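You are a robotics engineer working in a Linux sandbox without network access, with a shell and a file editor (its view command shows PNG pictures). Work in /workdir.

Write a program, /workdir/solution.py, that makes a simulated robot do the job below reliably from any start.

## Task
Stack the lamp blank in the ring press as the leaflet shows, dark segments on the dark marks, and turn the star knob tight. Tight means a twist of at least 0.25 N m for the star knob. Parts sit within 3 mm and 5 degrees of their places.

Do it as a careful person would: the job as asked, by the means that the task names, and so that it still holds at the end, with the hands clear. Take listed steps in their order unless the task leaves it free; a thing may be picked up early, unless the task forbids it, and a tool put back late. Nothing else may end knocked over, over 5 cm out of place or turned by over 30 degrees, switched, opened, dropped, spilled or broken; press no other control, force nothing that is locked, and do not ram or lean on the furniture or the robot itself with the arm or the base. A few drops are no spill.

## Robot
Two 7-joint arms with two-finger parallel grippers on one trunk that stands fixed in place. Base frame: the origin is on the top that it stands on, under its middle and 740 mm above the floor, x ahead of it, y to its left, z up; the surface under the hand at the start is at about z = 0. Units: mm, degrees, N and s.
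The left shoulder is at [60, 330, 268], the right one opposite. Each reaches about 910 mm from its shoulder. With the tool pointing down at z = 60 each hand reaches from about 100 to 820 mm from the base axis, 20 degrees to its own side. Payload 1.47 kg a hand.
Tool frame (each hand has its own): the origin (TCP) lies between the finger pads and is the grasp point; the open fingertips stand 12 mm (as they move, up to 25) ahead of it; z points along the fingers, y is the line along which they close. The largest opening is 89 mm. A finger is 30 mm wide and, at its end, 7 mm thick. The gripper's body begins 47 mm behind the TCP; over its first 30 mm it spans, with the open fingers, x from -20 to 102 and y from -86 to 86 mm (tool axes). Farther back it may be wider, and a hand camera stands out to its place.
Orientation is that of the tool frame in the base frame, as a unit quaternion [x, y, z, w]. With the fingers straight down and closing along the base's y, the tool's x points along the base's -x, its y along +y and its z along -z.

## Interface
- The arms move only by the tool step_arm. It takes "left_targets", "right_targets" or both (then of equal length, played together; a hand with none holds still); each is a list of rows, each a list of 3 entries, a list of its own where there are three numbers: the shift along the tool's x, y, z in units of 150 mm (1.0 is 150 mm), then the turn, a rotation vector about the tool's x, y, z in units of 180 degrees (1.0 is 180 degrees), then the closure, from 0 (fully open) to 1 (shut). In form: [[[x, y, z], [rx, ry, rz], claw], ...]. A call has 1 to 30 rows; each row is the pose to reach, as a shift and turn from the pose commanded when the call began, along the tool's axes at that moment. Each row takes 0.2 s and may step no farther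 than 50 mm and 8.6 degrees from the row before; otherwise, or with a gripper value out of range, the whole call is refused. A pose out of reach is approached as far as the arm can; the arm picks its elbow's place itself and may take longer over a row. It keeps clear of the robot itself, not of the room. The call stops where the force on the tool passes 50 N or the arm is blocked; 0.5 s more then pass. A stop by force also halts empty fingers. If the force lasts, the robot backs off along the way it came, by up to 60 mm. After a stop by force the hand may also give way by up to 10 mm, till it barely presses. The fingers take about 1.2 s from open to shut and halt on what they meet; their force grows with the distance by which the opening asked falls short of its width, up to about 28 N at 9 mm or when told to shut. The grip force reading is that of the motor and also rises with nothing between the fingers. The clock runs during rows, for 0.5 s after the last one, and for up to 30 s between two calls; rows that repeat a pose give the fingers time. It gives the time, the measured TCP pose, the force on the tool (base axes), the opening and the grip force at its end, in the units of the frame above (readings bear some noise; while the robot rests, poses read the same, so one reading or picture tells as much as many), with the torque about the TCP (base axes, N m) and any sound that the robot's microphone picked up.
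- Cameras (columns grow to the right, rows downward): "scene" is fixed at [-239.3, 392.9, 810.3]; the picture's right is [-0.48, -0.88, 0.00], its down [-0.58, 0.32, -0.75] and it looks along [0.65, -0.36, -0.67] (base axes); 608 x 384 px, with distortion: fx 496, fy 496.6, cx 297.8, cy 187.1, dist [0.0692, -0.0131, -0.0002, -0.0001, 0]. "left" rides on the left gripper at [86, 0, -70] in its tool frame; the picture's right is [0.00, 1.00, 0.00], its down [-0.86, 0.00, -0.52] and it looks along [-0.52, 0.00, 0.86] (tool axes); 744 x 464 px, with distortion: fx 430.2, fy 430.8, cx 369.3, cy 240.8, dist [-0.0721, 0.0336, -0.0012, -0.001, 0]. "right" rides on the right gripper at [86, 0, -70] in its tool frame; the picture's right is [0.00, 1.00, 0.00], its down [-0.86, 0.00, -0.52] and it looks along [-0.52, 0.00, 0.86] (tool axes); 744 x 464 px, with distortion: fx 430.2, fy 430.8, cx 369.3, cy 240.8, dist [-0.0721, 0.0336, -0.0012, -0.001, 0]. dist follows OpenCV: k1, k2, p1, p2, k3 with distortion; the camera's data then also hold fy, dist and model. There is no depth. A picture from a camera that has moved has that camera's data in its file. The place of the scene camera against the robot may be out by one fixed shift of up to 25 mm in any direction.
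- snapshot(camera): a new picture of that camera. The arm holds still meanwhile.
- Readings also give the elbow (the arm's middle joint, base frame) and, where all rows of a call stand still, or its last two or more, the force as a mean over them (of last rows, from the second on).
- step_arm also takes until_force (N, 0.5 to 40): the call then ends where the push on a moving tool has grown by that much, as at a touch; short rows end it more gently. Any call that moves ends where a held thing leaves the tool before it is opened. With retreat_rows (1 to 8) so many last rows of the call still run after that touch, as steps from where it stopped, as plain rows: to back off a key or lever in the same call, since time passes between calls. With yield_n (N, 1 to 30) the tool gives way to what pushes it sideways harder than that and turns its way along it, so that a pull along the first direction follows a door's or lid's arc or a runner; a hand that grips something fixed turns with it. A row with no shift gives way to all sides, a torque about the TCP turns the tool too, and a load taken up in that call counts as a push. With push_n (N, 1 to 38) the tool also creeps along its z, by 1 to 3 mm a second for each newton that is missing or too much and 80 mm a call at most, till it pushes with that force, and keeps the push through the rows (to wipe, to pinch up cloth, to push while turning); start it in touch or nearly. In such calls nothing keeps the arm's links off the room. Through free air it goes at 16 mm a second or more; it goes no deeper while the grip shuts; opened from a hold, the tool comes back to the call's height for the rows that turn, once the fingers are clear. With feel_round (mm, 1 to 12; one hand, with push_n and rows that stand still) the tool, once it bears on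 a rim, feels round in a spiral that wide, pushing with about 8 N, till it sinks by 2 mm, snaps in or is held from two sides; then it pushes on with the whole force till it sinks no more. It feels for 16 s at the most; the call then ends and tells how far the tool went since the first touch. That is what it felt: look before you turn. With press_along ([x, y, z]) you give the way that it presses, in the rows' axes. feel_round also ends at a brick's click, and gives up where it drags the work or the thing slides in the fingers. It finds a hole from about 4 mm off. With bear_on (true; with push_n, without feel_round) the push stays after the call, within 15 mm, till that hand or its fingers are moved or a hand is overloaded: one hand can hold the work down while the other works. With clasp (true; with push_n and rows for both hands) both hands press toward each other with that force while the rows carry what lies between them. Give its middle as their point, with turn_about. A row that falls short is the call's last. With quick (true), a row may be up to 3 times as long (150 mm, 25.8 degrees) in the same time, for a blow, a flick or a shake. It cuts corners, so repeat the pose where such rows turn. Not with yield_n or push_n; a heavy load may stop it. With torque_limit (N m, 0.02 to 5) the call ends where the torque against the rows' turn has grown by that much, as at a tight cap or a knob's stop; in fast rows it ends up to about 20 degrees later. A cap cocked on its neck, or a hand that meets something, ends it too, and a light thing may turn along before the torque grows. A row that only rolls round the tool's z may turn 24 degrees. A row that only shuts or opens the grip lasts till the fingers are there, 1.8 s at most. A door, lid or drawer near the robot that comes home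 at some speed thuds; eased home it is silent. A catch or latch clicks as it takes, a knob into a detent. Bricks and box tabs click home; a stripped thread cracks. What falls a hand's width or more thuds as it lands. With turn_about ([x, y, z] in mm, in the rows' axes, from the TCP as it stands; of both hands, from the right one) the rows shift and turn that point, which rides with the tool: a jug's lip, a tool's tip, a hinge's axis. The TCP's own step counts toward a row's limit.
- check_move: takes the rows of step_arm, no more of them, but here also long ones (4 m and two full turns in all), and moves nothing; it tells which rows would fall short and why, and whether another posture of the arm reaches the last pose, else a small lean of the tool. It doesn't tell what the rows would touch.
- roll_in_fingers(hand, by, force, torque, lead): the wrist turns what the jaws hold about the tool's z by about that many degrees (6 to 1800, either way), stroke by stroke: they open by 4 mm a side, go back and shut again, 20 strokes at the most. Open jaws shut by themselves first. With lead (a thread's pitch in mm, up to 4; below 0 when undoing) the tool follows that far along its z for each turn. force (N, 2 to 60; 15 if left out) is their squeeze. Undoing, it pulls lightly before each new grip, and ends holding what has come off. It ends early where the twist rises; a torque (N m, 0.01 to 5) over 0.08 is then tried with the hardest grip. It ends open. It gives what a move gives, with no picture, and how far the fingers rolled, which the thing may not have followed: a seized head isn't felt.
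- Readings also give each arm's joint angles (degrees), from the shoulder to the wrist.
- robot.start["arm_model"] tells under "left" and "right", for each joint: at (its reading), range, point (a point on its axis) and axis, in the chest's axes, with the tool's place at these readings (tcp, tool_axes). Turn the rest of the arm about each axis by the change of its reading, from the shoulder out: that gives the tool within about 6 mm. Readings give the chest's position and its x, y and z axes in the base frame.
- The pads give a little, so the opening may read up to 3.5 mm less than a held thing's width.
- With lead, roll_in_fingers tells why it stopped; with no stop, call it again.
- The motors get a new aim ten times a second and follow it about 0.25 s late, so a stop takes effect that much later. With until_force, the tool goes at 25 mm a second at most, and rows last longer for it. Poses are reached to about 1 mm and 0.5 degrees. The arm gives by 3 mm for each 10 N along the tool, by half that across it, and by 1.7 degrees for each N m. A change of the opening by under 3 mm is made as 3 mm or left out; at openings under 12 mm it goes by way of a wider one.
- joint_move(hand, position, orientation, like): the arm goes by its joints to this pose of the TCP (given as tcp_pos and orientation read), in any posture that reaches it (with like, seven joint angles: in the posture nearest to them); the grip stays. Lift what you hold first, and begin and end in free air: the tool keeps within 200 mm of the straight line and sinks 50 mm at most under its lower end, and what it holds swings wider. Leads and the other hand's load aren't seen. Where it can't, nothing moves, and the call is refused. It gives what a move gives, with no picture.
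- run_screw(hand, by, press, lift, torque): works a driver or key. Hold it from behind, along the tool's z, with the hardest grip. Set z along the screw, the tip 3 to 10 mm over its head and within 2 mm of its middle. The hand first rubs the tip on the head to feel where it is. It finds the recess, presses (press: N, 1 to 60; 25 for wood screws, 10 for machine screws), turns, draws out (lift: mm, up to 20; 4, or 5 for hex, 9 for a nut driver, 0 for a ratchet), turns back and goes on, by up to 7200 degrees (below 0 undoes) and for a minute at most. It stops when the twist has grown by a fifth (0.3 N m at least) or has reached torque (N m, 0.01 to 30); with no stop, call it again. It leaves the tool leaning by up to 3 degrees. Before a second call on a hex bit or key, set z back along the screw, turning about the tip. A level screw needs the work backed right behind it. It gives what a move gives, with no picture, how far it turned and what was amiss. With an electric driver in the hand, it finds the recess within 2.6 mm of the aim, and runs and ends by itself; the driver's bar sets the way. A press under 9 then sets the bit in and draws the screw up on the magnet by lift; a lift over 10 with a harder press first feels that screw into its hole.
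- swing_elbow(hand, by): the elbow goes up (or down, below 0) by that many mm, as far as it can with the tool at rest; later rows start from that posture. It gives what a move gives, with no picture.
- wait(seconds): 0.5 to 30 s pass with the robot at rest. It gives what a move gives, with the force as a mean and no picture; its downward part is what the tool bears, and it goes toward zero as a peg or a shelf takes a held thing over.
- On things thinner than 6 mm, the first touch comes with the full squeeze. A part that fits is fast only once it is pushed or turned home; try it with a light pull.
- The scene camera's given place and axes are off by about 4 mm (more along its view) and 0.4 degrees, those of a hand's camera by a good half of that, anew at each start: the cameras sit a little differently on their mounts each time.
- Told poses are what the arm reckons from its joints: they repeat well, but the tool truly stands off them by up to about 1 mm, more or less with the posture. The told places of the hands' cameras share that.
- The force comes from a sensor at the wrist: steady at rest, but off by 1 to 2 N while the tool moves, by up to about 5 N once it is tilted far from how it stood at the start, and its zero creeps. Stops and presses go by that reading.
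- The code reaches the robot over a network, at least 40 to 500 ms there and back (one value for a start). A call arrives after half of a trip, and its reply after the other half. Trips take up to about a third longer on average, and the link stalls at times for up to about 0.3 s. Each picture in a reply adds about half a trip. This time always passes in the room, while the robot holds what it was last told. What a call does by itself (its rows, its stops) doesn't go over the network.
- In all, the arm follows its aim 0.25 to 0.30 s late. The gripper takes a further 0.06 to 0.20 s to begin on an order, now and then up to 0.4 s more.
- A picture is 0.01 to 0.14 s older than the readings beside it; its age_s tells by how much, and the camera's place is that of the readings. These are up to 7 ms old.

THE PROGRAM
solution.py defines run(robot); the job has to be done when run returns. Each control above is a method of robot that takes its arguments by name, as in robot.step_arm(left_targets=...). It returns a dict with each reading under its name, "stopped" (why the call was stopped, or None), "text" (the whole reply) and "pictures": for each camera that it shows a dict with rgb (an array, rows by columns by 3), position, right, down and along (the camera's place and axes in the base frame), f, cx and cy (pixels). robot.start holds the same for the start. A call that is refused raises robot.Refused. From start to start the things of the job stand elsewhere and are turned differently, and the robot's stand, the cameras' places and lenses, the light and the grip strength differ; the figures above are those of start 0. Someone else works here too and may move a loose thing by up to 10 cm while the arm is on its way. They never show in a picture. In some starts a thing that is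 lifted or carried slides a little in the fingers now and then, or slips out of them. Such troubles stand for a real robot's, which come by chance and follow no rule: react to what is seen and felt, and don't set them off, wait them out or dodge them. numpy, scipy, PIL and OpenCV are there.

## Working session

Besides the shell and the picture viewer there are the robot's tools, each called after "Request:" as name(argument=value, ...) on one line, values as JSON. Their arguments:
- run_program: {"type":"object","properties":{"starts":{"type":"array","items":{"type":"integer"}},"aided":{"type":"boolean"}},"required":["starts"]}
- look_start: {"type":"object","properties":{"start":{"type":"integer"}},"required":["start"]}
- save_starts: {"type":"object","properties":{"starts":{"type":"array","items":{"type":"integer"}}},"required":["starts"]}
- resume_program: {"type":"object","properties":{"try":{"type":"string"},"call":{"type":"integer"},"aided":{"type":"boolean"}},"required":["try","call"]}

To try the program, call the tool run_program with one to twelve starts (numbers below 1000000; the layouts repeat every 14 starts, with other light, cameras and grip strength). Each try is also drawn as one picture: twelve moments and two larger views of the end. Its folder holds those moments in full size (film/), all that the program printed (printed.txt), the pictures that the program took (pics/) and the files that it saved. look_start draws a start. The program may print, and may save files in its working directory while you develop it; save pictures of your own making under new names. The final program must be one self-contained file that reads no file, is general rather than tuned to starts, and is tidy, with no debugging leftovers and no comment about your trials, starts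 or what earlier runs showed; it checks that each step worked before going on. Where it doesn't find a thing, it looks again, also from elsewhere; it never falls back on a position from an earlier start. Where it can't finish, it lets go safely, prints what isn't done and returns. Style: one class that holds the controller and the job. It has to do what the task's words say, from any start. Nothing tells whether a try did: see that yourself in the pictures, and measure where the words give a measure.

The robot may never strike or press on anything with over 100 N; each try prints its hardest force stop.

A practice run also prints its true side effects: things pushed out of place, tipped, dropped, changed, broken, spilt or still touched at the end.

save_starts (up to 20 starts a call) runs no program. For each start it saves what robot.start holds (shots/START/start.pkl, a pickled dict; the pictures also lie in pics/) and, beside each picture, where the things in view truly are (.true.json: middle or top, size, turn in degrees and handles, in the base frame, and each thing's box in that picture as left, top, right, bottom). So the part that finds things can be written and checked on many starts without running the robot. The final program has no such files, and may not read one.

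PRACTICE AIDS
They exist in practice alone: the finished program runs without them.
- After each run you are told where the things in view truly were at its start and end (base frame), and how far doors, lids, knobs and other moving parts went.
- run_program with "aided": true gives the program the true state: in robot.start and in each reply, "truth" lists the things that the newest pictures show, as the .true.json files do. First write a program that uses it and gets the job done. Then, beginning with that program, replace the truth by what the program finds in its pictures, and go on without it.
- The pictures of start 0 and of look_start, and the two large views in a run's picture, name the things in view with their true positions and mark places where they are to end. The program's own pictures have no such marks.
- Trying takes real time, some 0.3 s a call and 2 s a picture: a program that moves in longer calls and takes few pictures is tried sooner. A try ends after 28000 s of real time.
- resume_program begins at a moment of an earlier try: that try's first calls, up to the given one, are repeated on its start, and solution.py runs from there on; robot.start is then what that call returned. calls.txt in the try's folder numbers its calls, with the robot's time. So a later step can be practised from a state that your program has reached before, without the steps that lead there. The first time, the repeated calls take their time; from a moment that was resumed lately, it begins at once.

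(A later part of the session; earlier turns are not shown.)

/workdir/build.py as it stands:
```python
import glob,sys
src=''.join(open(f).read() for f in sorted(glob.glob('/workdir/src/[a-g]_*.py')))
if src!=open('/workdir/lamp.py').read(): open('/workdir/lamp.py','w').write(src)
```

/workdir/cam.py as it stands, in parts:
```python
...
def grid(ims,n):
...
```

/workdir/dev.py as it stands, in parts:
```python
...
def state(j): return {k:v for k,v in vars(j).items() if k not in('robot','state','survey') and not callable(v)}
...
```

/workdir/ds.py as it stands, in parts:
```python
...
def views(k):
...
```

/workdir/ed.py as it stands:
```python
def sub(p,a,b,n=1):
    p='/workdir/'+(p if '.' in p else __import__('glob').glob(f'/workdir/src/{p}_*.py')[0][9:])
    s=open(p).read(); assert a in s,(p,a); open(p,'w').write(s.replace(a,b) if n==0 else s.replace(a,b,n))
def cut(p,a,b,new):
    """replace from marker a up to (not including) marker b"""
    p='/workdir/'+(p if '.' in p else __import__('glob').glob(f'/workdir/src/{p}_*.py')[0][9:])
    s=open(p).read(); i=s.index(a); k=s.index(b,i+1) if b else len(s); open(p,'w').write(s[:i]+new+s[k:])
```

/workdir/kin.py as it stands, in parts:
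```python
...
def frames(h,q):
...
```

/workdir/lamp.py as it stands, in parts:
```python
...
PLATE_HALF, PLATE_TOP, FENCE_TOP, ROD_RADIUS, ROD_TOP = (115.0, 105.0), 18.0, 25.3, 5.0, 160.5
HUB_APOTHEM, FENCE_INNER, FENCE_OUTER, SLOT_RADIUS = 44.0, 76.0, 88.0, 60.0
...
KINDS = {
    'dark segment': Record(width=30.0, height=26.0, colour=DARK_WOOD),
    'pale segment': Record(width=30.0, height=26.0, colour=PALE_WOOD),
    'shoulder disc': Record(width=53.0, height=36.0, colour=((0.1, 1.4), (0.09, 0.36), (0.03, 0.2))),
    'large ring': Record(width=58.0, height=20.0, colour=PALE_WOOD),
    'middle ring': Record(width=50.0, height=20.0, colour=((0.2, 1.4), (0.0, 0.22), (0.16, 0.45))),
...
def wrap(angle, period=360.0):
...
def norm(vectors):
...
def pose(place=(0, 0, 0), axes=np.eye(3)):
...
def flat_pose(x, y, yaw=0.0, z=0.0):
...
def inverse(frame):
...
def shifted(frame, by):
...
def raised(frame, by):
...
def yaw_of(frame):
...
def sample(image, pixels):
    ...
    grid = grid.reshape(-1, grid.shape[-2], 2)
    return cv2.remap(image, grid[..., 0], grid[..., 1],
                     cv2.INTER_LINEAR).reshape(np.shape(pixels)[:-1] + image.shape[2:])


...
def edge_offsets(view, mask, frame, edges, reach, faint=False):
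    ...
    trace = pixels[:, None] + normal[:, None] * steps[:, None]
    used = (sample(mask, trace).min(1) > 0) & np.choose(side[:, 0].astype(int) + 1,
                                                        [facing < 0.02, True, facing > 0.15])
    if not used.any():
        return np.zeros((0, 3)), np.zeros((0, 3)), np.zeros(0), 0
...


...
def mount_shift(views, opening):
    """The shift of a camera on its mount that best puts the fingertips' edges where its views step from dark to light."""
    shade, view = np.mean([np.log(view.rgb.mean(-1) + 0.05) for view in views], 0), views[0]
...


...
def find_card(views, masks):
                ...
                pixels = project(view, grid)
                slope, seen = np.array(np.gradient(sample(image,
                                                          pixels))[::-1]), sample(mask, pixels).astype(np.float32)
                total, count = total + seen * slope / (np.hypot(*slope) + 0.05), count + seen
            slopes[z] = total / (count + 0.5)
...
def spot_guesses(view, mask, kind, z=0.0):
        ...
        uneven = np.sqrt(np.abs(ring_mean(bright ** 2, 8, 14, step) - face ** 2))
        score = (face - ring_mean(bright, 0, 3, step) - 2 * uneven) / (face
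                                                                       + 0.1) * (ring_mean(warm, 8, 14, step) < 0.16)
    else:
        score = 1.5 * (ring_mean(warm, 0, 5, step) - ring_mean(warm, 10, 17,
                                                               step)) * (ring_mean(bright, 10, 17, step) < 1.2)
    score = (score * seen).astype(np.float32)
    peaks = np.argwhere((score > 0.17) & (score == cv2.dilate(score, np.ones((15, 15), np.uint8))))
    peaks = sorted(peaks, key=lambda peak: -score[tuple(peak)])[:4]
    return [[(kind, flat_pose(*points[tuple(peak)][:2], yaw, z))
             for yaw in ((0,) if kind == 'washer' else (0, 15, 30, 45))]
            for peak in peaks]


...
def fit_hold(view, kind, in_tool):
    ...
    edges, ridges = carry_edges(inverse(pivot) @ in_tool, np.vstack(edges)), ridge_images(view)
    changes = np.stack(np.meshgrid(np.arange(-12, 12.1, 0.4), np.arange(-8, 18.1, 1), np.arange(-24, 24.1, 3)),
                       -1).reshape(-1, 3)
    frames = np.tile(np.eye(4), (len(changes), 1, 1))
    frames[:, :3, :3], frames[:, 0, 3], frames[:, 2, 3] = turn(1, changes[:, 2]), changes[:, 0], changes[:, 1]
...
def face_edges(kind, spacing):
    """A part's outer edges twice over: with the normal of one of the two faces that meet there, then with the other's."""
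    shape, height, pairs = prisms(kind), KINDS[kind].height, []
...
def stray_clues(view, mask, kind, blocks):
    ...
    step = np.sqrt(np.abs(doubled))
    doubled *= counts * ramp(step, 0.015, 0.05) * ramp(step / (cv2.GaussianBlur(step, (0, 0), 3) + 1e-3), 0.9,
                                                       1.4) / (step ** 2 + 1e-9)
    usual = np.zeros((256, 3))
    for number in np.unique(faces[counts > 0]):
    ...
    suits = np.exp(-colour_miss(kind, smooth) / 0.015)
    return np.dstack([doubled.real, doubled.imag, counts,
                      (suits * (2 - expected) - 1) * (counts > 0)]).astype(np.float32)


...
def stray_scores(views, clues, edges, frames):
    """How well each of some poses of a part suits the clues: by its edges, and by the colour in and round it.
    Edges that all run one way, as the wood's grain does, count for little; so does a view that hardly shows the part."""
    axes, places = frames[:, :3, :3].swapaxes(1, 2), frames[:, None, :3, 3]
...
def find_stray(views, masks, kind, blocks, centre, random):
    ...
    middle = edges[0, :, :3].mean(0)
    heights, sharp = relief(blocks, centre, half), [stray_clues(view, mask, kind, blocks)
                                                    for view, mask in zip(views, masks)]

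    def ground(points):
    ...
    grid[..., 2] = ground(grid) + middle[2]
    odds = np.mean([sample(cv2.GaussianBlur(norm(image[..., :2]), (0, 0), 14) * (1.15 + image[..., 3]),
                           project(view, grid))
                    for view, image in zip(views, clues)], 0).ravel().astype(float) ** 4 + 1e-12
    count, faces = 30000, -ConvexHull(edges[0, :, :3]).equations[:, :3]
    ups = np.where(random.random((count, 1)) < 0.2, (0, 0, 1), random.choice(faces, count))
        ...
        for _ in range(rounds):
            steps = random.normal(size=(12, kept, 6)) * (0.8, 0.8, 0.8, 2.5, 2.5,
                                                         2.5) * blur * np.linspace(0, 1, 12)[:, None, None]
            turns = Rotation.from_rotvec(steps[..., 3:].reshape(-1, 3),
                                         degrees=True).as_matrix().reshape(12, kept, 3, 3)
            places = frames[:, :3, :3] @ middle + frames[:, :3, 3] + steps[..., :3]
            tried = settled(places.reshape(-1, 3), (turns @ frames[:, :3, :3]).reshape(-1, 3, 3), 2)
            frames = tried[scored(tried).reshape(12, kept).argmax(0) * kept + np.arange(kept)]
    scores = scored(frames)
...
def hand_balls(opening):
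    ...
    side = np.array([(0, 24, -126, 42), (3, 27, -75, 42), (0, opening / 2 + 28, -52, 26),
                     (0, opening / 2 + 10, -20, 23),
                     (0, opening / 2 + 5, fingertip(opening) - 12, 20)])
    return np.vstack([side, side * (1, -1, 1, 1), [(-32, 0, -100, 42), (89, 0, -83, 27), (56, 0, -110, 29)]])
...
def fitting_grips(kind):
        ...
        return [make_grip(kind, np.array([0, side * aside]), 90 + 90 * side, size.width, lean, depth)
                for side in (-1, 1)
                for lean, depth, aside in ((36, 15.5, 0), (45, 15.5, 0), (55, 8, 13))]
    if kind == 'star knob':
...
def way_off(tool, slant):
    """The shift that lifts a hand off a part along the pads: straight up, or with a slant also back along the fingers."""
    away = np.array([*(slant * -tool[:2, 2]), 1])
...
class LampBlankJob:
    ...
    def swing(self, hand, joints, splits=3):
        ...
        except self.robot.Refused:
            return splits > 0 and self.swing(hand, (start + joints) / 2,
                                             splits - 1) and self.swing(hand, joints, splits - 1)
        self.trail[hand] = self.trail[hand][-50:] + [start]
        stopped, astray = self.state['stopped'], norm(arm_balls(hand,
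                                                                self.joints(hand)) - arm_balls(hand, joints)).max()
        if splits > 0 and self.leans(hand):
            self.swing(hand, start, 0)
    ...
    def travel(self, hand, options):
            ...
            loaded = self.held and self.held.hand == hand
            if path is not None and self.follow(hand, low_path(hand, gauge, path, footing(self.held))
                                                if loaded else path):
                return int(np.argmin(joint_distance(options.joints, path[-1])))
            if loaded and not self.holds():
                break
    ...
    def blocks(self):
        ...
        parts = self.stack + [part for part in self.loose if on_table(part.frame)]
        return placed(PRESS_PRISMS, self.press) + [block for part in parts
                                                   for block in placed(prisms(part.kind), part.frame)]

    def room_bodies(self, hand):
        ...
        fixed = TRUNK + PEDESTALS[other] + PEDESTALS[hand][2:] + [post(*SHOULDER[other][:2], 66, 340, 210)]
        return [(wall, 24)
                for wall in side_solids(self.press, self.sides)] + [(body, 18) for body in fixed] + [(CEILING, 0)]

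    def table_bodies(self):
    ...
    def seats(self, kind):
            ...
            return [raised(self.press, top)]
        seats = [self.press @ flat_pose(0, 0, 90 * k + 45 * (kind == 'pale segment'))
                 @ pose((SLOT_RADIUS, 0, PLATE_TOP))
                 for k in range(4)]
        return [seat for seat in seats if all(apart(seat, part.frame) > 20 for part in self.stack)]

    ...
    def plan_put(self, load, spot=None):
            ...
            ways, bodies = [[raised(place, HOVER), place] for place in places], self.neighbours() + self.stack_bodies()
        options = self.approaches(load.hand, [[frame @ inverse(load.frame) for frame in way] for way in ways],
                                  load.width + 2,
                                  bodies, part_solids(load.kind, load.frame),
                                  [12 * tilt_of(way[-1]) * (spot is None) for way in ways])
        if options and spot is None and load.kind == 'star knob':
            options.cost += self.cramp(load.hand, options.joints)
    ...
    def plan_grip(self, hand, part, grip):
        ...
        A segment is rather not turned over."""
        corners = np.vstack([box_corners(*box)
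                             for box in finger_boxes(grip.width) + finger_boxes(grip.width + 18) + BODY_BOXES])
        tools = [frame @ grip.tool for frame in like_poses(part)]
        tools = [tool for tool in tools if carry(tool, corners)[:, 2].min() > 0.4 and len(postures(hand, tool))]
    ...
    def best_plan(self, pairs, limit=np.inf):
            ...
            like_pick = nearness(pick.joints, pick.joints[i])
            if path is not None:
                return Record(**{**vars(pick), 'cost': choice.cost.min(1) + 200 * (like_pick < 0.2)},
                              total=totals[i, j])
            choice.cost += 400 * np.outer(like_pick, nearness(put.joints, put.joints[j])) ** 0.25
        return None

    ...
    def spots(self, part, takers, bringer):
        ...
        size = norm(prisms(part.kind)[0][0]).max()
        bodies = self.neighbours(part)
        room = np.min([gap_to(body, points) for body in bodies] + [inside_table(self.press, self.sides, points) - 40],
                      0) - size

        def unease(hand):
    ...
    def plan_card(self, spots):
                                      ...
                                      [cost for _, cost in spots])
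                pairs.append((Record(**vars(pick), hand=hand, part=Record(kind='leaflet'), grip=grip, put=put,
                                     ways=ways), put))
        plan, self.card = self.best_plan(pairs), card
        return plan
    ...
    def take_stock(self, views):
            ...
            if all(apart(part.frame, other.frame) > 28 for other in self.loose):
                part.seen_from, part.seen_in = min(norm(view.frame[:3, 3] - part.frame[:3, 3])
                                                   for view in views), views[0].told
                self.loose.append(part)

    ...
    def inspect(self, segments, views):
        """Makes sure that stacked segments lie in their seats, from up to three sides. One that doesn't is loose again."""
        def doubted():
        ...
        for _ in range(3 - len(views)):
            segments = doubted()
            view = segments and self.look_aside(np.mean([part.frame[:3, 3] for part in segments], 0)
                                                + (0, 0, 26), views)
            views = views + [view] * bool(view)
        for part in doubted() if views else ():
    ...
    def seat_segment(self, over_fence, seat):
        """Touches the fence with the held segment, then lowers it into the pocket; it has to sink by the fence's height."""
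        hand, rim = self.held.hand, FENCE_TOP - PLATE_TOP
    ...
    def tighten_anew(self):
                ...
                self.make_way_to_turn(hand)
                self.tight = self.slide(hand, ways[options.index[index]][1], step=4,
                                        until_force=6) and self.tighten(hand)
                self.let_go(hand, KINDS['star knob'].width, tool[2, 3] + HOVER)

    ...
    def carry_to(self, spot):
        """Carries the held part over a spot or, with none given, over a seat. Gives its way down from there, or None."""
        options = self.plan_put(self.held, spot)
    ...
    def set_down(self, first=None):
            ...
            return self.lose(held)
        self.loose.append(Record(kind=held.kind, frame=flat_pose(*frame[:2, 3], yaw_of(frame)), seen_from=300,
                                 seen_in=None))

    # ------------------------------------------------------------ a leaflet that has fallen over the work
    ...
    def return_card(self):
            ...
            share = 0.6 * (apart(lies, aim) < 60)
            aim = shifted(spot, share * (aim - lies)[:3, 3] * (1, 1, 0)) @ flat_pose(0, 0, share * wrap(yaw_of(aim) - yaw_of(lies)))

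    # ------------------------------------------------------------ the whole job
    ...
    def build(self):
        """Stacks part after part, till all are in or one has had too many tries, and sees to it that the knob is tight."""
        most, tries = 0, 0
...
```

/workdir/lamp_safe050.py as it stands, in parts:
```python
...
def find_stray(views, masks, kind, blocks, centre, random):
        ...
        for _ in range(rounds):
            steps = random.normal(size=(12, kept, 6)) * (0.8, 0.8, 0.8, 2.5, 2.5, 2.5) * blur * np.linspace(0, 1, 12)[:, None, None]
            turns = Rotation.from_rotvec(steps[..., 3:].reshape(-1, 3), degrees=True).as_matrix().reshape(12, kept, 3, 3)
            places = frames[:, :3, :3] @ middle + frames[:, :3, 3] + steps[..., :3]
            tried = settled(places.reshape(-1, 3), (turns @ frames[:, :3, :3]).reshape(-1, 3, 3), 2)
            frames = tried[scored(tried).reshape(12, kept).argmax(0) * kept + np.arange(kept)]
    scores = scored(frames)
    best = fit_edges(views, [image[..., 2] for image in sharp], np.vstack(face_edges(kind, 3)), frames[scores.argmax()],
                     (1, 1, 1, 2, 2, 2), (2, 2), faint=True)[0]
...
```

```bash
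cd /workdir && cat > e5.py <<'EOF'
from ed import sub
sub('b','''    return cv2.remap(image, grid[..., 0], grid[..., 1],
                     cv2.INTER_LINEAR).reshape(np.shape(pixels)[:-1] + image.shape[2:])
''','''    values = cv2.remap(image, grid[..., 0], grid[..., 1], cv2.INTER_LINEAR)
    return values.reshape(np.shape(pixels)[:-1] + image.shape[2:])
''')
sub('c','''    used = (sample(mask, trace).min(1) > 0) & np.choose(side[:, 0].astype(int) + 1,
                                                        [facing < 0.02, True, facing > 0.15])
''','''    wanted = np.choose(side[:, 0].astype(int) + 1, [facing < 0.02, True, facing > 0.15])
    used = (sample(mask, trace).min(1) > 0) & wanted
''')
sub('c','''"""The shift of a camera on its mount that best puts the fingertips' edges where its views step from dark to light."""''',
 '''"""The shift of a camera on its mount that best puts the fingertips' edges on steps from dark to light."""''')
sub('d','''                slope, seen = np.array(np.gradient(sample(image,
                                                          pixels))[::-1]), sample(mask, pixels).astype(np.float32)
''','''                slope = np.array(np.gradient(sample(image, pixels))[::-1])
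                seen = sample(mask, pixels).astype(np.float32)
''')
sub('d','''        score = (face - ring_mean(bright, 0, 3, step) - 2 * uneven) / (face
                                                                       + 0.1) * (ring_mean(warm, 8, 14, step) < 0.16)
''','''        grey = ring_mean(warm, 8, 14, step) < 0.16
        score = (face - ring_mean(bright, 0, 3, step) - 2 * uneven) / (face + 0.1) * grey
''')
sub('d','''        score = 1.5 * (ring_mean(warm, 0, 5, step) - ring_mean(warm, 10, 17,
                                                               step)) * (ring_mean(bright, 10, 17, step) < 1.2)
''','''        black = ring_mean(bright, 10, 17, step) < 1.2
        score = 1.5 * (ring_mean(warm, 0, 5, step) - ring_mean(warm, 10, 17, step)) * black
''')
sub('d','''    return [[(kind, flat_pose(*points[tuple(peak)][:2], yaw, z))
             for yaw in ((0,) if kind == 'washer' else (0, 15, 30, 45))]
            for peak in peaks]
''','''    yaws = (0,) if kind == 'washer' else (0, 15, 30, 45)
    return [[(kind, flat_pose(*points[tuple(peak)][:2], yaw, z)) for yaw in yaws] for peak in peaks]
''')
sub('d','''    changes = np.stack(np.meshgrid(np.arange(-12, 12.1, 0.4), np.arange(-8, 18.1, 1), np.arange(-24, 24.1, 3)),
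                       -1).reshape(-1, 3)
''','''    lines = np.arange(-12, 12.1, 0.4), np.arange(-8, 18.1, 1), np.arange(-24, 24.1, 3)
    changes = np.stack(np.meshgrid(*lines), -1).reshape(-1, 3)
''')
sub('d','''"""A part's outer edges twice over: with the normal of one of the two faces that meet there, then with the other's."""''',
 '''"""A part's outer edges twice over, once with the normal of each of the two faces that meet there."""''')
sub('d','''    doubled *= counts * ramp(step, 0.015, 0.05) * ramp(step / (cv2.GaussianBlur(step, (0, 0), 3) + 1e-3), 0.9,
                                                       1.4) / (step ** 2 + 1e-9)
''','''    sharp = ramp(step / (cv2.GaussianBlur(step, (0, 0), 3) + 1e-3), 0.9, 1.4)
    doubled *= counts * ramp(step, 0.015, 0.05) * sharp / (step ** 2 + 1e-9)
''')
sub('d','''    return np.dstack([doubled.real, doubled.imag, counts,
                      (suits * (2 - expected) - 1) * (counts > 0)]).astype(np.float32)
''','''    colour = (suits * (2 - expected) - 1) * (counts > 0)
    return np.dstack([doubled.real, doubled.imag, counts, colour]).astype(np.float32)
''')
sub('d','''    Edges that all run one way, as the wood's grain does, count for little; so does a view that hardly shows the part."""''',
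'''    Edges that all run one way, as the wood's grain does, count for little; so does a view that hardly shows it."""''')
sub('d','''    heights, sharp = relief(blocks, centre, half), [stray_clues(view, mask, kind, blocks)
                                                    for view, mask in zip(views, masks)]
''','''    heights = relief(blocks, centre, half)
    sharp = [stray_clues(view, mask, kind, blocks) for view, mask in zip(views, masks)]
''')
sub('d','''    odds = np.mean([sample(cv2.GaussianBlur(norm(image[..., :2]), (0, 0), 14) * (1.15 + image[..., 3]),
                           project(view, grid))
                    for view, image in zip(views, clues)], 0).ravel().astype(float) ** 4 + 1e-12
''','''    hints = [cv2.GaussianBlur(norm(image[..., :2]), (0, 0), 14) * (1.15 + image[..., 3]) for image in clues]
    odds = np.mean([sample(hint, project(view, grid)) for view, hint in zip(views, hints)], 0)
    odds = odds.ravel().astype(float) ** 4 + 1e-12
''')
sub('d','''            steps = random.normal(size=(12, kept, 6)) * (0.8, 0.8, 0.8, 2.5, 2.5,
                                                         2.5) * blur * np.linspace(0, 1, 12)[:, None, None]
            turns = Rotation.from_rotvec(steps[..., 3:].reshape(-1, 3),
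                                         degrees=True).as_matrix().reshape(12, kept, 3, 3)
            places = frames[:, :3, :3] @ middle + frames[:, :3, 3] + steps[..., :3]
            tried = settled(places.reshape(-1, 3), (turns @ frames[:, :3, :3]).reshape(-1, 3, 3), 2)
''','''            steps = random.normal(size=(12, kept, 6)) * (0.8, 0.8, 0.8, 2.5, 2.5, 2.5) * blur
            steps *= np.linspace(0, 1, 12)[:, None, None]
            turns = Rotation.from_rotvec(steps[..., 3:].reshape(-1, 3), degrees=True).as_matrix()
            axes = turns.reshape(12, kept, 3, 3) @ frames[:, :3, :3]
            places = frames[:, :3, :3] @ middle + frames[:, :3, 3] + steps[..., :3]
            tried = settled(places.reshape(-1, 3), axes.reshape(-1, 3, 3), 2)
''')
sub('e','''                     (0, opening / 2 + 10, -20, 23),
                     (0, opening / 2 + 5, fingertip(opening) - 12, 20)])''','''                     (0, opening / 2 + 10, -20, 23), (0, opening / 2 + 5, fingertip(opening) - 12, 20)])''')
sub('e','''                for side in (-1, 1)
                for lean, depth, aside in''','''                for side in (-1, 1) for lean, depth, aside in''')
sub('e','''"""The shift that lifts a hand off a part along the pads: straight up, or with a slant also back along the fingers."""''',
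'''"""The shift that lifts a hand off a part along the pads: straight up or, with a slant, also backward."""''')
sub('f','''            return splits > 0 and self.swing(hand, (start + joints) / 2,
                                             splits - 1) and self.swing(hand, joints, splits - 1)
''','''            return splits > 0 and all(self.swing(hand, end, splits - 1) for end in ((start + joints) / 2, joints))
''')
sub('f','''        stopped, astray = self.state['stopped'], norm(arm_balls(hand,
                                                                self.joints(hand)) - arm_balls(hand, joints)).max()
''','''        stopped = self.state['stopped']
        astray = norm(arm_balls(hand, self.joints(hand)) - arm_balls(hand, joints)).max()
''')
sub('f','''            if path is not None and self.follow(hand, low_path(hand, gauge, path, footing(self.held))
                                                if loaded else path):
                return int(np.argmin(joint_distance(options.joints, path[-1])))
''','''            if path is not None:
                steps = low_path(hand, gauge, path, footing(self.held)) if loaded else path
                if self.follow(hand, steps):
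                    return int(np.argmin(joint_distance(options.joints, path[-1])))
''')
sub('f','''        return placed(PRESS_PRISMS, self.press) + [block for part in parts
                                                   for block in placed(prisms(part.kind), part.frame)]
''','''        blocks = [block for part in parts for block in placed(prisms(part.kind), part.frame)]
        return placed(PRESS_PRISMS, self.press) + blocks
''')
sub('f','''        return [(wall, 24)
                for wall in side_solids(self.press, self.sides)] + [(body, 18) for body in fixed] + [(CEILING, 0)]
''','''        walls = side_solids(self.press, self.sides)
        return [(wall, 24) for wall in walls] + [(body, 18) for body in fixed] + [(CEILING, 0)]
''')
sub('f','''        seats = [self.press @ flat_pose(0, 0, 90 * k + 45 * (kind == 'pale segment'))
                 @ pose((SLOT_RADIUS, 0, PLATE_TOP))
                 for k in range(4)]
''','''        yaws = range(45 if kind == 'pale segment' else 0, 360, 90)
        seats = [self.press @ flat_pose(0, 0, yaw) @ pose((SLOT_RADIUS, 0, PLATE_TOP)) for yaw in yaws]
''')
sub('f','''        options = self.approaches(load.hand, [[frame @ inverse(load.frame) for frame in way] for way in ways],
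                                  load.width + 2,
                                  bodies, part_solids(load.kind, load.frame),
                                  [12 * tilt_of(way[-1]) * (spot is None) for way in ways])
''','''        tools = [[frame @ inverse(load.frame) for frame in way] for way in ways]
        tolls = [12 * tilt_of(way[-1]) * (spot is None) for way in ways]
        options = self.approaches(load.hand, tools, load.width + 2, bodies, part_solids(load.kind, load.frame), tolls)
''')
sub('f','''        corners = np.vstack([box_corners(*box)
                             for box in finger_boxes(grip.width) + finger_boxes(grip.width + 18) + BODY_BOXES])
''','''        boxes = finger_boxes(grip.width) + finger_boxes(grip.width + 18) + BODY_BOXES
        corners = np.vstack([box_corners(*box) for box in boxes])
''')
sub('f','''        bodies = self.neighbours(part)
        room = np.min([gap_to(body, points) for body in bodies] + [inside_table(self.press, self.sides, points) - 40],
                      0) - size
''','''        gaps = [gap_to(body, points) for body in self.neighbours(part)]
        room = np.min(gaps + [inside_table(self.press, self.sides, points) - 40], 0) - size
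''')
sub('f','''                pairs.append((Record(**vars(pick), hand=hand, part=Record(kind='leaflet'), grip=grip, put=put,
                                     ways=ways), put))
''','''                pick = Record(**vars(pick), hand=hand, part=Record(kind='leaflet'), grip=grip, put=put, ways=ways)
                pairs.append((pick, put))
''')
sub('g','''                part.seen_from, part.seen_in = min(norm(view.frame[:3, 3] - part.frame[:3, 3])
                                                   for view in views), views[0].told
''','''                part.seen_from = min(norm(view.frame[:3, 3] - part.frame[:3, 3]) for view in views)
                part.seen_in = views[0].told
''')
sub('g','''"""Makes sure that stacked segments lie in their seats, from up to three sides. One that doesn't is loose again."""''',
'''"""Checks from up to three sides that stacked segments lie in their seats. One that doesn't is loose again."""''')
sub('g','''            segments = doubted()
            view = segments and self.look_aside(np.mean([part.frame[:3, 3] for part in segments], 0)
                                                + (0, 0, 26), views)
''','''            segments = doubted()
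            tops = [raised(part.frame, KINDS[part.kind].height)[:3, 3] for part in segments]
            view = segments and self.look_aside(np.mean(tops, 0), views)
''')
sub('g','''"""Touches the fence with the held segment, then lowers it into the pocket; it has to sink by the fence's height."""''',
'''"""Touches the fence with the held segment and lowers it into its pocket, where it must sink by that height."""''')
sub('g','''                self.tight = self.slide(hand, ways[options.index[index]][1], step=4,
                                        until_force=6) and self.tighten(hand)
''','''                reached = self.slide(hand, ways[options.index[index]][1], step=4, until_force=6)
                self.tight = reached and self.tighten(hand)
''')
sub('g','''"""Carries the held part over a spot or, with none given, over a seat. Gives its way down from there, or None."""''',
'''"""Carries the held part over a spot or, with none given, a seat. Gives its way down from there, or None."""''')
sub('g','''        self.loose.append(Record(kind=held.kind, frame=flat_pose(*frame[:2, 3], yaw_of(frame)), seen_from=300,
                                 seen_in=None))
''','''        frame = flat_pose(*frame[:2, 3], yaw_of(frame))
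        self.loose.append(Record(kind=held.kind, frame=frame, seen_from=300, seen_in=None))
''')
sub('g','''            aim = shifted(spot, share * (aim - lies)[:3, 3] * (1, 1, 0)) @ flat_pose(0, 0, share * wrap(yaw_of(aim) - yaw_of(lies)))
''','''            twist = flat_pose(0, 0, share * wrap(yaw_of(aim) - yaw_of(lies)))
            aim = shifted(spot, share * (aim - lies)[:3, 3] * (1, 1, 0)) @ twist
''')
sub('g','''"""Stacks part after part, till all are in or one has had too many tries, and sees to it that the knob is tight."""''',
'''"""Stacks part after part, till all are in or one has had too many tries, and makes sure the knob is tight."""''')
EOF
PYTHONPATH=.:$PYTHONPATH python3 e5.py && python3 build.py && awk 'length>120{print FILENAME":"FNR": "length}' lamp.py; python3 -c "import lamp" && python3 -m pyflakes lamp.py; cp lamp.py solution.py
```

```text
python3.13: No module named pyflakes
```

Request:
run_program(starts=[220,221,222,223,224,225,226,227,228,229,230,231])

```text
start 220: the program ran to its end; ended at 825 s after 465 calls; force stops 0; side effects: none; picture: runs/051_start220/film.png
truly, at the start (base frame, mm): dark segment middle [455.0, -147.0, 13.0], turned 38.0 degrees; pale segment middle [534.0, 194.0, 13.0], turned -22.0 degrees; dark segment middle [627.0, 199.0, 13.0], turned -109.0 degrees; pale segment middle [285.0, 130.0, 13.0], turned -56.0 degrees; dark segment middle [866.0, 65.0, 13.0], turned 1.0 degrees; pale segment middle [132.0, 197.0, 13.0], turned 33.0 degrees; dark segment middle [874.0, 164.0, 13.0], turned -111.0 degrees; pale segment middle [384.0, 235.0, 13.0], turned 116.0 degrees; shoulder disc middle [678.0, -73.0, 18.0], turned -50.0 degrees; large neck ring middle [293.0, -81.0,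 10.0], turned 101.0 degrees; middle neck ring middle [260.0, 35.0, 10.0], turned 111.0 degrees; small neck ring middle [187.0, 39.0, 10.0], turned 167.0 degrees; thick washer middle [92.0, 66.0, 5.0], turned 22.0 degrees; star knob middle [653.0, 109.0, 15.0], turned -133.0 degrees; leaflet middle [449.0, -338.0, 133.0], turned -174.0 degrees
truly, at the end (base frame, mm): dark segment middle [520.0, 55.0, 31.0], turned 90.0 degrees; dark segment middle [460.0, 115.0, 31.0], turned -180.0 degrees; pale segment middle [503.0, 97.0, 31.0], turned 135.0 degrees; shoulder disc middle [461.0, 55.0, 62.0], turned -92.0 degrees; large neck ring middle [459.0, 55.0, 90.0], turned 141.0 degrees; middle neck ring middle [460.0, 55.0, 110.0], turned 131.0 degrees; small neck ring middle [460.0, 54.0, 130.0], turned 122.0 degrees; thick washer middle [460.0, 54.0, 144.0], turned -57.0 degrees; star knob middle [460.0, 55.0, 164.0], turned -119.0 degrees; leaflet middle [449.0, -338.0, 133.0], turned -174.0 degrees
Done.

start 221: the program ran to its end; ended at 1175 s after 568 calls; force stops 0; side effects: none; picture: runs/051_start221/film.png
truly, at the start (base frame, mm): dark segment middle [658.0, 98.0, 13.0], turned 169.0 degrees; dark segment middle [717.0, 198.0, 13.0], turned 149.0 degrees; pale segment middle [274.0, 81.0, 13.0], turned -84.0 degrees; dark segment middle [766.0, 123.0, 13.0], turned -161.0 degrees; pale segment middle [431.0, 270.0, 13.0], turned 58.0 degrees; dark segment middle [921.0, 197.0, 13.0], turned 81.0 degrees; pale segment middle [121.0, 23.0, 13.0], turned -44.0 degrees; shoulder disc middle [657.0, -54.0, 18.0], turned 99.0 degrees; large neck ring middle [436.0, -88.0, 10.0], turned 132.0 degrees; middle neck ring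 middle [558.0, 211.0, 10.0], turned 2.0 degrees; small neck ring middle [317.0, 293.0, 10.0], turned -128.0 degrees; thick washer middle [334.0, -127.0, 5.0], turned 89.0 degrees; star knob middle [805.0, -108.0, 15.0], turned 118.0 degrees; leaflet middle [368.0, -355.0, 133.0], turned -176.0 degrees
truly, at the end (base frame, mm): dark segment middle [459.0, 115.0, 31.0], turned -179.0 degrees; pale segment middle [418.0, 12.0, 31.0], turned -45.0 degrees; pale segment middle [417.0, 97.0, 31.0], turned -134.0 degrees; dark segment middle [400.0, 55.0, 31.0], turned -89.0 degrees; shoulder disc middle [460.0, 55.0, 62.0], turned 4.0 degrees; large neck ring middle [461.0, 55.0, 90.0], turned 131.0 degrees; middle neck ring middle [460.0, 55.0, 110.0], turned 4.0 degrees; small neck ring middle [460.0, 55.0, 130.0], turned -107.0 degrees; thick washer middle [461.0, 56.0, 144.0], turned 130.0 degrees; star knob middle [460.0, 55.0, 164.0], turned -165.0 degrees; leaflet middle [368.0, -355.0, 133.0], turned -176.0 degrees
Done.

start 222: the program ran to its end; ended at 770 s after 422 calls; force stops 0; side effects: none; picture: runs/051_start222/film.png
truly, at the start (base frame, mm): dark segment middle [406.0, -228.0, 13.0], turned 120.0 degrees; pale segment middle [606.0, -12.0, 13.0], turned -95.0 degrees; dark segment middle [158.0, -143.0, 13.0], turned 60.0 degrees; pale segment middle [486.0, 147.0, 13.0], turned 44.0 degrees; dark segment middle [260.0, -81.0, 13.0], turned 113.0 degrees; pale segment middle [594.0, 85.0, 13.0], turned -46.0 degrees; dark segment middle [75.0, -100.0, 13.0], turned 179.0 degrees; pale segment middle [802.0, -96.0, 13.0], turned 170.0 degrees; shoulder disc middle [205.0, 119.0, 18.0], turned 17.0 degrees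; large neck ring middle [681.0, 28.0, 10.0], turned 106.0 degrees; middle neck ring middle [385.0, 149.0, 10.0], turned -69.0 degrees; small neck ring middle [637.0, -122.0, 10.0], turned -164.0 degrees; thick washer middle [589.0, 172.0, 5.0], turned -96.0 degrees; star knob middle [249.0, -227.0, 15.0], turned -160.0 degrees; leaflet middle [566.0, 322.0, 133.0], turned 5.0 degrees
truly, at the end (base frame, mm): dark segment middle [501.0, -54.0, 31.0], turned 90.0 degrees; pale segment middle [398.0, -98.0, 31.0], turned -45.0 degrees; dark segment middle [440.0, -115.0, 31.0], turned 0.0 degrees; pale segment middle [483.0, -97.0, 31.0], turned 45.0 degrees; shoulder disc middle [441.0, -55.0, 62.0], turned -21.0 degrees; large neck ring middle [440.0, -55.0, 90.0], turned 45.0 degrees; middle neck ring middle [440.0, -55.0, 110.0], turned -70.0 degrees; small neck ring middle [440.0, -54.0, 130.0], turned -105.0 degrees; thick washer middle [440.0, -55.0, 144.0], turned -36.0 degrees; star knob middle [440.0, -55.0, 164.0], turned -11.0 degrees; leaflet middle [566.0, 322.0, 133.0], turned 5.0 degrees
Done.

start 223: the program ran to its end; ended at 833 s after 463 calls; force stops 0; side effects: none; picture: runs/051_start223/film.png
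truly, at the start (base frame, mm): dark segment middle [656.0, 79.0, 13.0], turned 160.0 degrees; pale segment middle [192.0, -129.0, 13.0], turned -95.0 degrees; dark segment middle [796.0, 254.0, 13.0], turned -111.0 degrees; pale segment middle [485.0, 246.0, 13.0], turned 11.0 degrees; dark segment middle [787.0, 157.0, 13.0], turned 99.0 degrees; pale segment middle [90.0, -124.0, 13.0], turned 98.0 degrees; dark segment middle [651.0, 302.0, 13.0], turned -53.0 degrees; pale segment middle [248.0, 281.0, 13.0], turned -65.0 degrees; shoulder disc middle [650.0, -91.0, 18.0], turned 180.0 degrees; large neck ring middle [355.0, -119.0, 10.0], turned 1.0 degrees; middle neck ring middle [249.0, -54.0, 10.0], turned 176.0 degrees; small neck ring middle [246.0, 156.0, 10.0], turned -75.0 degrees; thick washer middle [204.0, 89.0, 5.0], turned 165.0 degrees; star knob middle [807.0, 66.0, 15.0], turned -105.0 degrees
truly, at the end (base frame, mm): dark segment middle [400.0, 54.0, 31.0], turned -90.0 degrees; pale segment middle [417.0, 97.0, 31.0], turned -135.0 degrees; shoulder disc middle [459.0, 55.0, 62.0], turned 103.0 degrees; large neck ring middle [459.0, 54.0, 90.0], turned 0.0 degrees; middle neck ring middle [460.0, 54.0, 110.0], turned -144.0 degrees; small neck ring middle [460.0, 55.0, 130.0], turned 5.0 degrees; thick washer middle [459.0, 54.0, 144.0], turned -135.0 degrees; star knob middle [460.0, 55.0, 164.0], turned -31.0 degrees; leaflet middle [402.0, -308.0, 133.0], turned -179.0 degrees
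Done.

start 224: the program ran to its end; ended at 872 s after 470 calls; force stops 0; side effects: none; picture: runs/051_start224/film.png
truly, at the start (base frame, mm): dark segment middle [429.0, 258.0, 13.0], turned -126.0 degrees; pale segment middle [273.0, 136.0, 13.0], turned 121.0 degrees; dark segment middle [799.0, 141.0, 13.0], turned -124.0 degrees; pale segment middle [174.0, 127.0, 13.0], turned -20.0 degrees; dark segment middle [580.0, 212.0, 13.0], turned 163.0 degrees; pale segment middle [204.0, -31.0, 13.0], turned -32.0 degrees; dark segment middle [847.0, 51.0, 13.0], turned -74.0 degrees; pale segment middle [111.0, -38.0, 13.0], turned -82.0 degrees; shoulder disc middle [640.0, -116.0, 18.0], turned 172.0 degrees; large neck ring middle [481.0, -123.0, 10.0], turned 152.0 degrees; middle neck ring middle [338.0, -114.0, 10.0], turned -173.0 degrees; small neck ring middle [201.0, -125.0, 10.0], turned -23.0 degrees; thick washer middle [121.0, -151.0, 5.0], turned -119.0 degrees; star knob middle [707.0, 82.0, 15.0], turned -15.0 degrees; leaflet middle [421.0, -339.0, 133.0], turned 174.0 degrees
truly, at the end (base frame, mm): dark segment middle [460.0, 115.0, 31.0], turned -180.0 degrees; pale segment middle [418.0, 97.0, 31.0], turned -135.0 degrees; dark segment middle [520.0, 55.0, 31.0], turned 90.0 degrees; pale segment middle [418.0, 13.0, 31.0], turned -45.0 degrees; dark segment middle [400.0, 55.0, 31.0], turned -90.0 degrees; pale segment middle [502.0, 97.0, 31.0], turned 135.0 degrees; shoulder disc middle [459.0, 55.0, 62.0], turned -66.0 degrees; large neck ring middle [460.0, 55.0, 90.0], turned 108.0 degrees; middle neck ring middle [459.0, 55.0, 110.0], turned -173.0 degrees; small neck ring middle [460.0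, 54.0, 130.0], turned -2.0 degrees; thick washer middle [460.0, 54.0, 144.0], turned -103.0 degrees; star knob middle [460.0, 55.0, 164.0], turned 143.0 degrees; leaflet middle [421.0, -339.0, 133.0], turned 174.0 degrees
Done.

start 225: the program ran to its end; ended at 1031 s after 551 calls; force stops 0; side effects: none; picture: runs/051_start225/film.png
truly, at the start (base frame, mm): dark segment middle [213.0, -369.0, 13.0], turned -159.0 degrees; pale segment middle [40.0, -450.0, 13.0], turned -45.0 degrees; dark segment middle [200.0, 58.0, 13.0], turned -143.0 degrees; pale segment middle [332.0, -221.0, 13.0], turned 87.0 degrees; dark segment middle [31.0, 140.0, 13.0], turned 45.0 degrees; pale segment middle [254.0, -578.0, 13.0], turned -174.0 degrees; dark segment middle [75.0, 220.0, 13.0], turned -138.0 degrees; pale segment middle [16.0, -622.0, 13.0], turned -16.0 degrees; shoulder disc middle [399.0, 143.0, 18.0], turned 142.0 degrees; large neck ring middle [324.0, -332.0, 10.0], turned 177.0 degrees; middle neck ring middle [142.0, -457.0, 10.0], turned 176.0 degrees; small neck ring middle [177.0, -542.0, 10.0], turned 127.0 degrees; thick washer middle [287.0, -453.0, 5.0], turned 175.0 degrees; star knob middle [217.0, 257.0, 15.0], turned 67.0 degrees
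truly, at the end (base frame, mm): pale segment middle [153.0, -232.0, 31.0], turned -45.0 degrees; dark segment middle [135.0, -189.0, 31.0], turned -90.0 degrees; pale segment middle [153.0, -147.0, 31.0], turned -135.0 degrees; dark segment middle [195.0, -250.0, 31.0], turned 0.0 degrees; shoulder disc middle [195.0, -191.0, 62.0], turned -89.0 degrees; large neck ring middle [195.0, -190.0, 90.0], turned 104.0 degrees; middle neck ring middle [195.0, -190.0, 110.0], turned -175.0 degrees; small neck ring middle [195.0, -191.0, 130.0], turned 156.0 degrees; thick washer middle [195.0, -191.0, 144.0], turned -156.0 degrees; star knob middle [195.0, -190.0, 164.0], turned -127.0 degrees
Done.

start 226: the program ran to its end; ended at 1050 s after 572 calls; force stops 0; side effects: none; picture: runs/051_start226/film.png
truly, at the start (base frame, mm): dark segment middle [200.0, 302.0, 13.0], turned 84.0 degrees; pale segment middle [92.0, -38.0, 13.0], turned -10.0 degrees; dark segment middle [417.0, 12.0, 13.0], turned 81.0 degrees; pale segment middle [254.0, -121.0, 13.0], turned 141.0 degrees; dark segment middle [479.0, 394.0, 13.0], turned 21.0 degrees; pale segment middle [-97.0, -255.0, 13.0], turned 63.0 degrees; dark segment middle [595.0, 315.0, 13.0], turned -101.0 degrees; pale segment middle [-187.0, -45.0, 13.0], turned -159.0 degrees; shoulder disc middle [482.0, 175.0, 18.0], turned -36.0 degrees; large neck ring middle [55.0, -137.0, 10.0], turned 123.0 degrees; middle neck ring middle [293.0, -36.0, 10.0], turned 37.0 degrees; small neck ring middle [83.0, 178.0, 10.0], turned 54.0 degrees; thick washer middle [324.0, -109.0, 5.0], turned 69.0 degrees; star knob middle [253.0, 498.0, 15.0], turned 143.0 degrees; leaflet middle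 [499.0, -210.0, 133.0], turned -141.0 degrees
truly, at the end (base frame, mm): dark segment middle [173.0, 38.0, 31.0], turned -45.0 degrees; dark segment middle [174.0, 124.0, 31.0], turned -135.0 degrees; pale segment middle [156.0, 82.0, 31.0], turned -90.0 degrees; shoulder disc middle [215.0, 81.0, 62.0], turned -112.0 degrees; large neck ring middle [216.0, 81.0, 90.0], turned 108.0 degrees; middle neck ring middle [215.0, 81.0, 110.0], turned 3.0 degrees; small neck ring middle [216.0, 81.0, 130.0], turned 39.0 degrees; thick washer middle [215.0, 82.0, 144.0], turned 38.0 degrees; star knob middle [216.0, 81.0, 164.0], turned 138.0 degrees; leaflet middle [499.0, -210.0, 133.0], turned -141.0 degrees
Done.

start 227: the program ran to its end; ended at 997 s after 526 calls; force stops 0; side effects: none; picture: runs/051_start227/film.png
truly, at the start (base frame, mm): dark segment middle [589.0, 153.0, 13.0], turned -39.0 degrees; pale segment middle [223.0, 1.0, 13.0], turned -7.0 degrees; dark segment middle [840.0, 78.0, 13.0], turned 23.0 degrees; pale segment middle [33.0, 121.0, 13.0], turned 54.0 degrees; dark segment middle [683.0, 337.0, 13.0], turned 138.0 degrees; pale segment middle [-105.0, 172.0, 13.0], turned -3.0 degrees; dark segment middle [807.0, 263.0, 13.0], turned -7.0 degrees; pale segment middle [257.0, 199.0, 13.0], turned -61.0 degrees; shoulder disc middle [630.0, -58.0, 18.0], turned -115.0 degrees; large neck ring middle [120.0, 61.0, 10.0], turned 68.0 degrees; middle neck ring middle [307.0, -122.0, 10.0], turned 53.0 degrees; small neck ring middle [213.0, 119.0, 10.0], turned 39.0 degrees; thick washer middle [205.0, -67.0, 5.0], turned 41.0 degrees; leaflet middle [633.0, -52.0, 87.0], turned -95.0 degrees
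truly, at the end (base frame, mm): dark segment middle [410.0, -5.0, 31.0], turned 0.0 degrees; pale segment middle [368.0, 12.0, 31.0], turned -45.0 degrees; pale segment middle [452.0, 12.0, 31.0], turned 45.0 degrees; dark segment middle [469.0, 55.0, 31.0], turned 91.0 degrees; pale segment middle [452.0, 97.0, 31.0], turned 135.0 degrees; dark segment middle [410.0, 115.0, 31.0], turned -180.0 degrees; shoulder disc middle [409.0, 55.0, 62.0], turned -56.0 degrees; large neck ring middle [409.0, 56.0, 90.0], turned 32.0 degrees; middle neck ring middle [410.0, 56.0, 110.0], turned 114.0 degrees; small neck ring middle [410.0, 56.0, 130.0], turned -2.0 degrees; thick washer middle [410.0, 55.0, 144.0], turned 82.0 degrees; star knob middle [410.0, 55.0, 164.0], turned 123.0 degrees; leaflet middle [653.0, -51.0, 84.0], turned -96.0 degrees
Done.

start 228: the program ran to its end; ended at 983 s after 522 calls; force stops 0; side effects: none; picture: runs/051_start228/film.png
truly, at the start (base frame, mm): dark segment middle [618.0, 169.0, 13.0], turned -86.0 degrees; dark segment middle [388.0, 239.0, 13.0], turned -23.0 degrees; pale segment middle [492.0, -110.0, 13.0], turned 176.0 degrees; dark segment middle [795.0, 225.0, 13.0], turned 9.0 degrees; pale segment middle [184.0, 168.0, 13.0], turned 153.0 degrees; dark segment middle [906.0, 132.0, 13.0], turned 37.0 degrees; pale segment middle [276.0, 108.0, 13.0], turned 48.0 degrees; shoulder disc middle [673.0, -99.0, 18.0], turned -51.0 degrees; large neck ring middle [121.0, -180.0, 10.0], turned -101.0 degrees; middle neck ring middle [243.0, -25.0, 10.0], turned 124.0 degrees; small neck ring middle [103.0, 154.0, 10.0], turned 126.0 degrees; thick washer middle [362.0, -119.0, 5.0], turned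 -11.0 degrees; star knob middle [834.0, 7.0, 15.0], turned -105.0 degrees; leaflet middle [421.0, -342.0, 133.0], turned 180.0 degrees
truly, at the end (base frame, mm): pale segment middle [418.0, 12.0, 31.0], turned -45.0 degrees; dark segment middle [400.0, 55.0, 31.0], turned -90.0 degrees; pale segment middle [418.0, 97.0, 31.0], turned -135.0 degrees; dark segment middle [460.0, -5.0, 31.0], turned 0.0 degrees; pale segment middle [503.0, 13.0, 31.0], turned 45.0 degrees; shoulder disc middle [460.0, 55.0, 62.0], turned 6.0 degrees; large neck ring middle [460.0, 55.0, 90.0], turned -81.0 degrees; middle neck ring middle [460.0, 55.0, 110.0], turned 165.0 degrees; small neck ring middle [460.0, 56.0, 130.0], turned 85.0 degrees; thick washer middle [460.0, 55.0, 144.0], turned 27.0 degrees; star knob middle [460.0, 55.0, 164.0], turned 124.0 degrees; leaflet middle [421.0, -342.0, 133.0], turned 180.0 degrees
Done.

start 229: the program ran to its end; ended at 1048 s after 476 calls; force stops 0; side effects: none; picture: runs/051_start229/film.png
truly, at the start (base frame, mm): dark segment middle [848.0, 115.0, 13.0], turned 171.0 degrees; pale segment middle [192.0, 296.0, 13.0], turned -145.0 degrees; dark segment middle [603.0, 88.0, 13.0], turned -94.0 degrees; pale segment middle [77.0, 132.0, 13.0], turned 118.0 degrees; dark segment middle [722.0, 286.0, 13.0], turned -75.0 degrees; pale segment middle [435.0, 189.0, 13.0], turned 147.0 degrees; dark segment middle [820.0, -9.0, 13.0], turned -136.0 degrees; pale segment middle [280.0, 246.0, 13.0], turned -17.0 degrees; shoulder disc middle [643.0, -77.0, 18.0], turned 173.0 degrees; large neck ring middle [156.0, -142.0, 10.0], turned 59.0 degrees; middle neck ring middle [236.0, 162.0,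 10.0], turned 128.0 degrees; small neck ring middle [240.0, 13.0, 10.0], turned -81.0 degrees; thick washer middle [387.0, -145.0, 5.0], turned -17.0 degrees; star knob middle [717.0, 92.0, 15.0], turned 162.0 degrees; leaflet middle [393.0, -357.0, 133.0], turned -180.0 degrees
truly, at the end (base frame, mm): dark segment middle [470.0, 56.0, 31.0], turned 89.0 degrees; pale segment middle [368.0, 98.0, 31.0], turned -135.0 degrees; dark segment middle [410.0, 115.0, 31.0], turned -180.0 degrees; pale segment middle [452.0, 97.0, 31.0], turned 135.0 degrees; shoulder disc middle [410.0, 54.0, 62.0], turned -105.0 degrees; large neck ring middle [410.0, 55.0, 90.0], turned 104.0 degrees; middle neck ring middle [410.0, 56.0, 110.0], turned 108.0 degrees; small neck ring middle [410.0, 55.0, 130.0], turned -119.0 degrees; thick washer middle [409.0, 55.0, 144.0], turned -17.0 degrees; star knob middle [410.0, 55.0, 164.0], turned 90.0 degrees; leaflet middle [393.0, -357.0, 133.0], turned -180.0 degrees
Done.

start 230: the program ran to its end; ended at 959 s after 452 calls; force stops 0; side effects: none; picture: runs/051_start230/film.png
truly, at the start (base frame, mm): dark segment middle [277.0, 650.0, 13.0], turned 168.0 degrees; pale segment middle [479.0, -157.0, 13.0], turned 133.0 degrees; dark segment middle [509.0, 218.0, 13.0], turned -169.0 degrees; pale segment middle [220.0, 17.0, 13.0], turned 34.0 degrees; dark segment middle [224.0, 387.0, 13.0], turned 2.0 degrees; dark segment middle [108.0, 626.0, 13.0], turned -12.0 degrees; pale segment middle [462.0, 146.0, 13.0], turned -14.0 degrees; shoulder disc middle [435.0, 499.0, 18.0], turned 86.0 degrees; large neck ring middle [379.0, -37.0, 10.0], turned -97.0 degrees; middle neck ring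 middle [512.0, 61.0, 10.0], turned -42.0 degrees; small neck ring middle [217.0, -135.0, 10.0], turned 17.0 degrees; thick washer middle [307.0, -166.0, 5.0], turned 79.0 degrees; star knob middle [55.0, 510.0, 15.0], turned -169.0 degrees; leaflet middle [682.0, 167.0, 133.0], turned -90.0 degrees
truly, at the end (base frame, mm): pale segment middle [252.0, 168.0, 31.0], turned -45.0 degrees; dark segment middle [235.0, 210.0, 31.0], turned -90.0 degrees; dark segment middle [295.0, 149.0, 31.0], turned 0.0 degrees; pale segment middle [338.0, 168.0, 31.0], turned 45.0 degrees; shoulder disc middle [295.0, 209.0, 62.0], turned 33.0 degrees; large neck ring middle [296.0, 210.0, 90.0], turned -85.0 degrees; middle neck ring middle [296.0, 210.0, 110.0], turned -12.0 degrees; small neck ring middle [295.0, 210.0, 130.0], turned -74.0 degrees; thick washer middle [296.0, 210.0, 144.0], turned 11.0 degrees; star knob middle [295.0, 210.0, 164.0], turned 141.0 degrees
Done.

start 231: the program ran to its end; ended at 1210 s after 567 calls; force stops 0; side effects: none; picture: runs/051_start231/film.png
truly, at the start (base frame, mm): dark segment middle [261.0, -73.0, 13.0], turned -93.0 degrees; pale segment middle [705.0, -105.0, 13.0], turned -110.0 degrees; dark segment middle [190.0, -182.0, 13.0], turned -33.0 degrees; pale segment middle [745.0, -336.0, 13.0], turned -76.0 degrees; dark segment middle [29.0, -227.0, 13.0], turned 7.0 degrees; pale segment middle [621.0, -79.0, 13.0], turned 111.0 degrees; dark segment middle [401.0, -313.0, 13.0], turned 147.0 degrees; pale segment middle [783.0, -83.0, 13.0], turned 76.0 degrees; shoulder disc middle [223.0, 141.0, 18.0], turned -91.0 degrees; large neck ring middle [623.0, 50.0, 10.0], turned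 -14.0 degrees; middle neck ring middle [380.0, 106.0, 10.0], turned 9.0 degrees; small neck ring middle [784.0, 66.0, 10.0], turned 29.0 degrees; thick washer middle [691.0, -227.0, 5.0], turned 2.0 degrees; star knob middle [135.0, 1.0, 15.0], turned 67.0 degrees; leaflet middle [614.0, 271.0, 133.0], turned 0.0 degrees
truly, at the end (base frame, mm): dark segment middle [439.0, -115.0, 31.0], turned 0.0 degrees; dark segment middle [500.0, -55.0, 31.0], turned 90.0 degrees; pale segment middle [482.0, -98.0, 31.0], turned 45.0 degrees; pale segment middle [483.0, -13.0, 31.0], turned 135.0 degrees; shoulder disc middle [440.0, -54.0, 62.0], turned -95.0 degrees; large neck ring middle [440.0, -56.0, 90.0], turned 4.0 degrees; middle neck ring middle [440.0, -56.0, 110.0], turned -31.0 degrees; small neck ring middle [439.0, -56.0, 130.0], turned 67.0 degrees; thick washer middle [440.0, -55.0, 144.0], turned 102.0 degrees; star knob middle [440.0, -55.0, 164.0], turned -19.0 degrees; leaflet middle [614.0, 271.0, 133.0], turned 0.0 degrees
Done.
```

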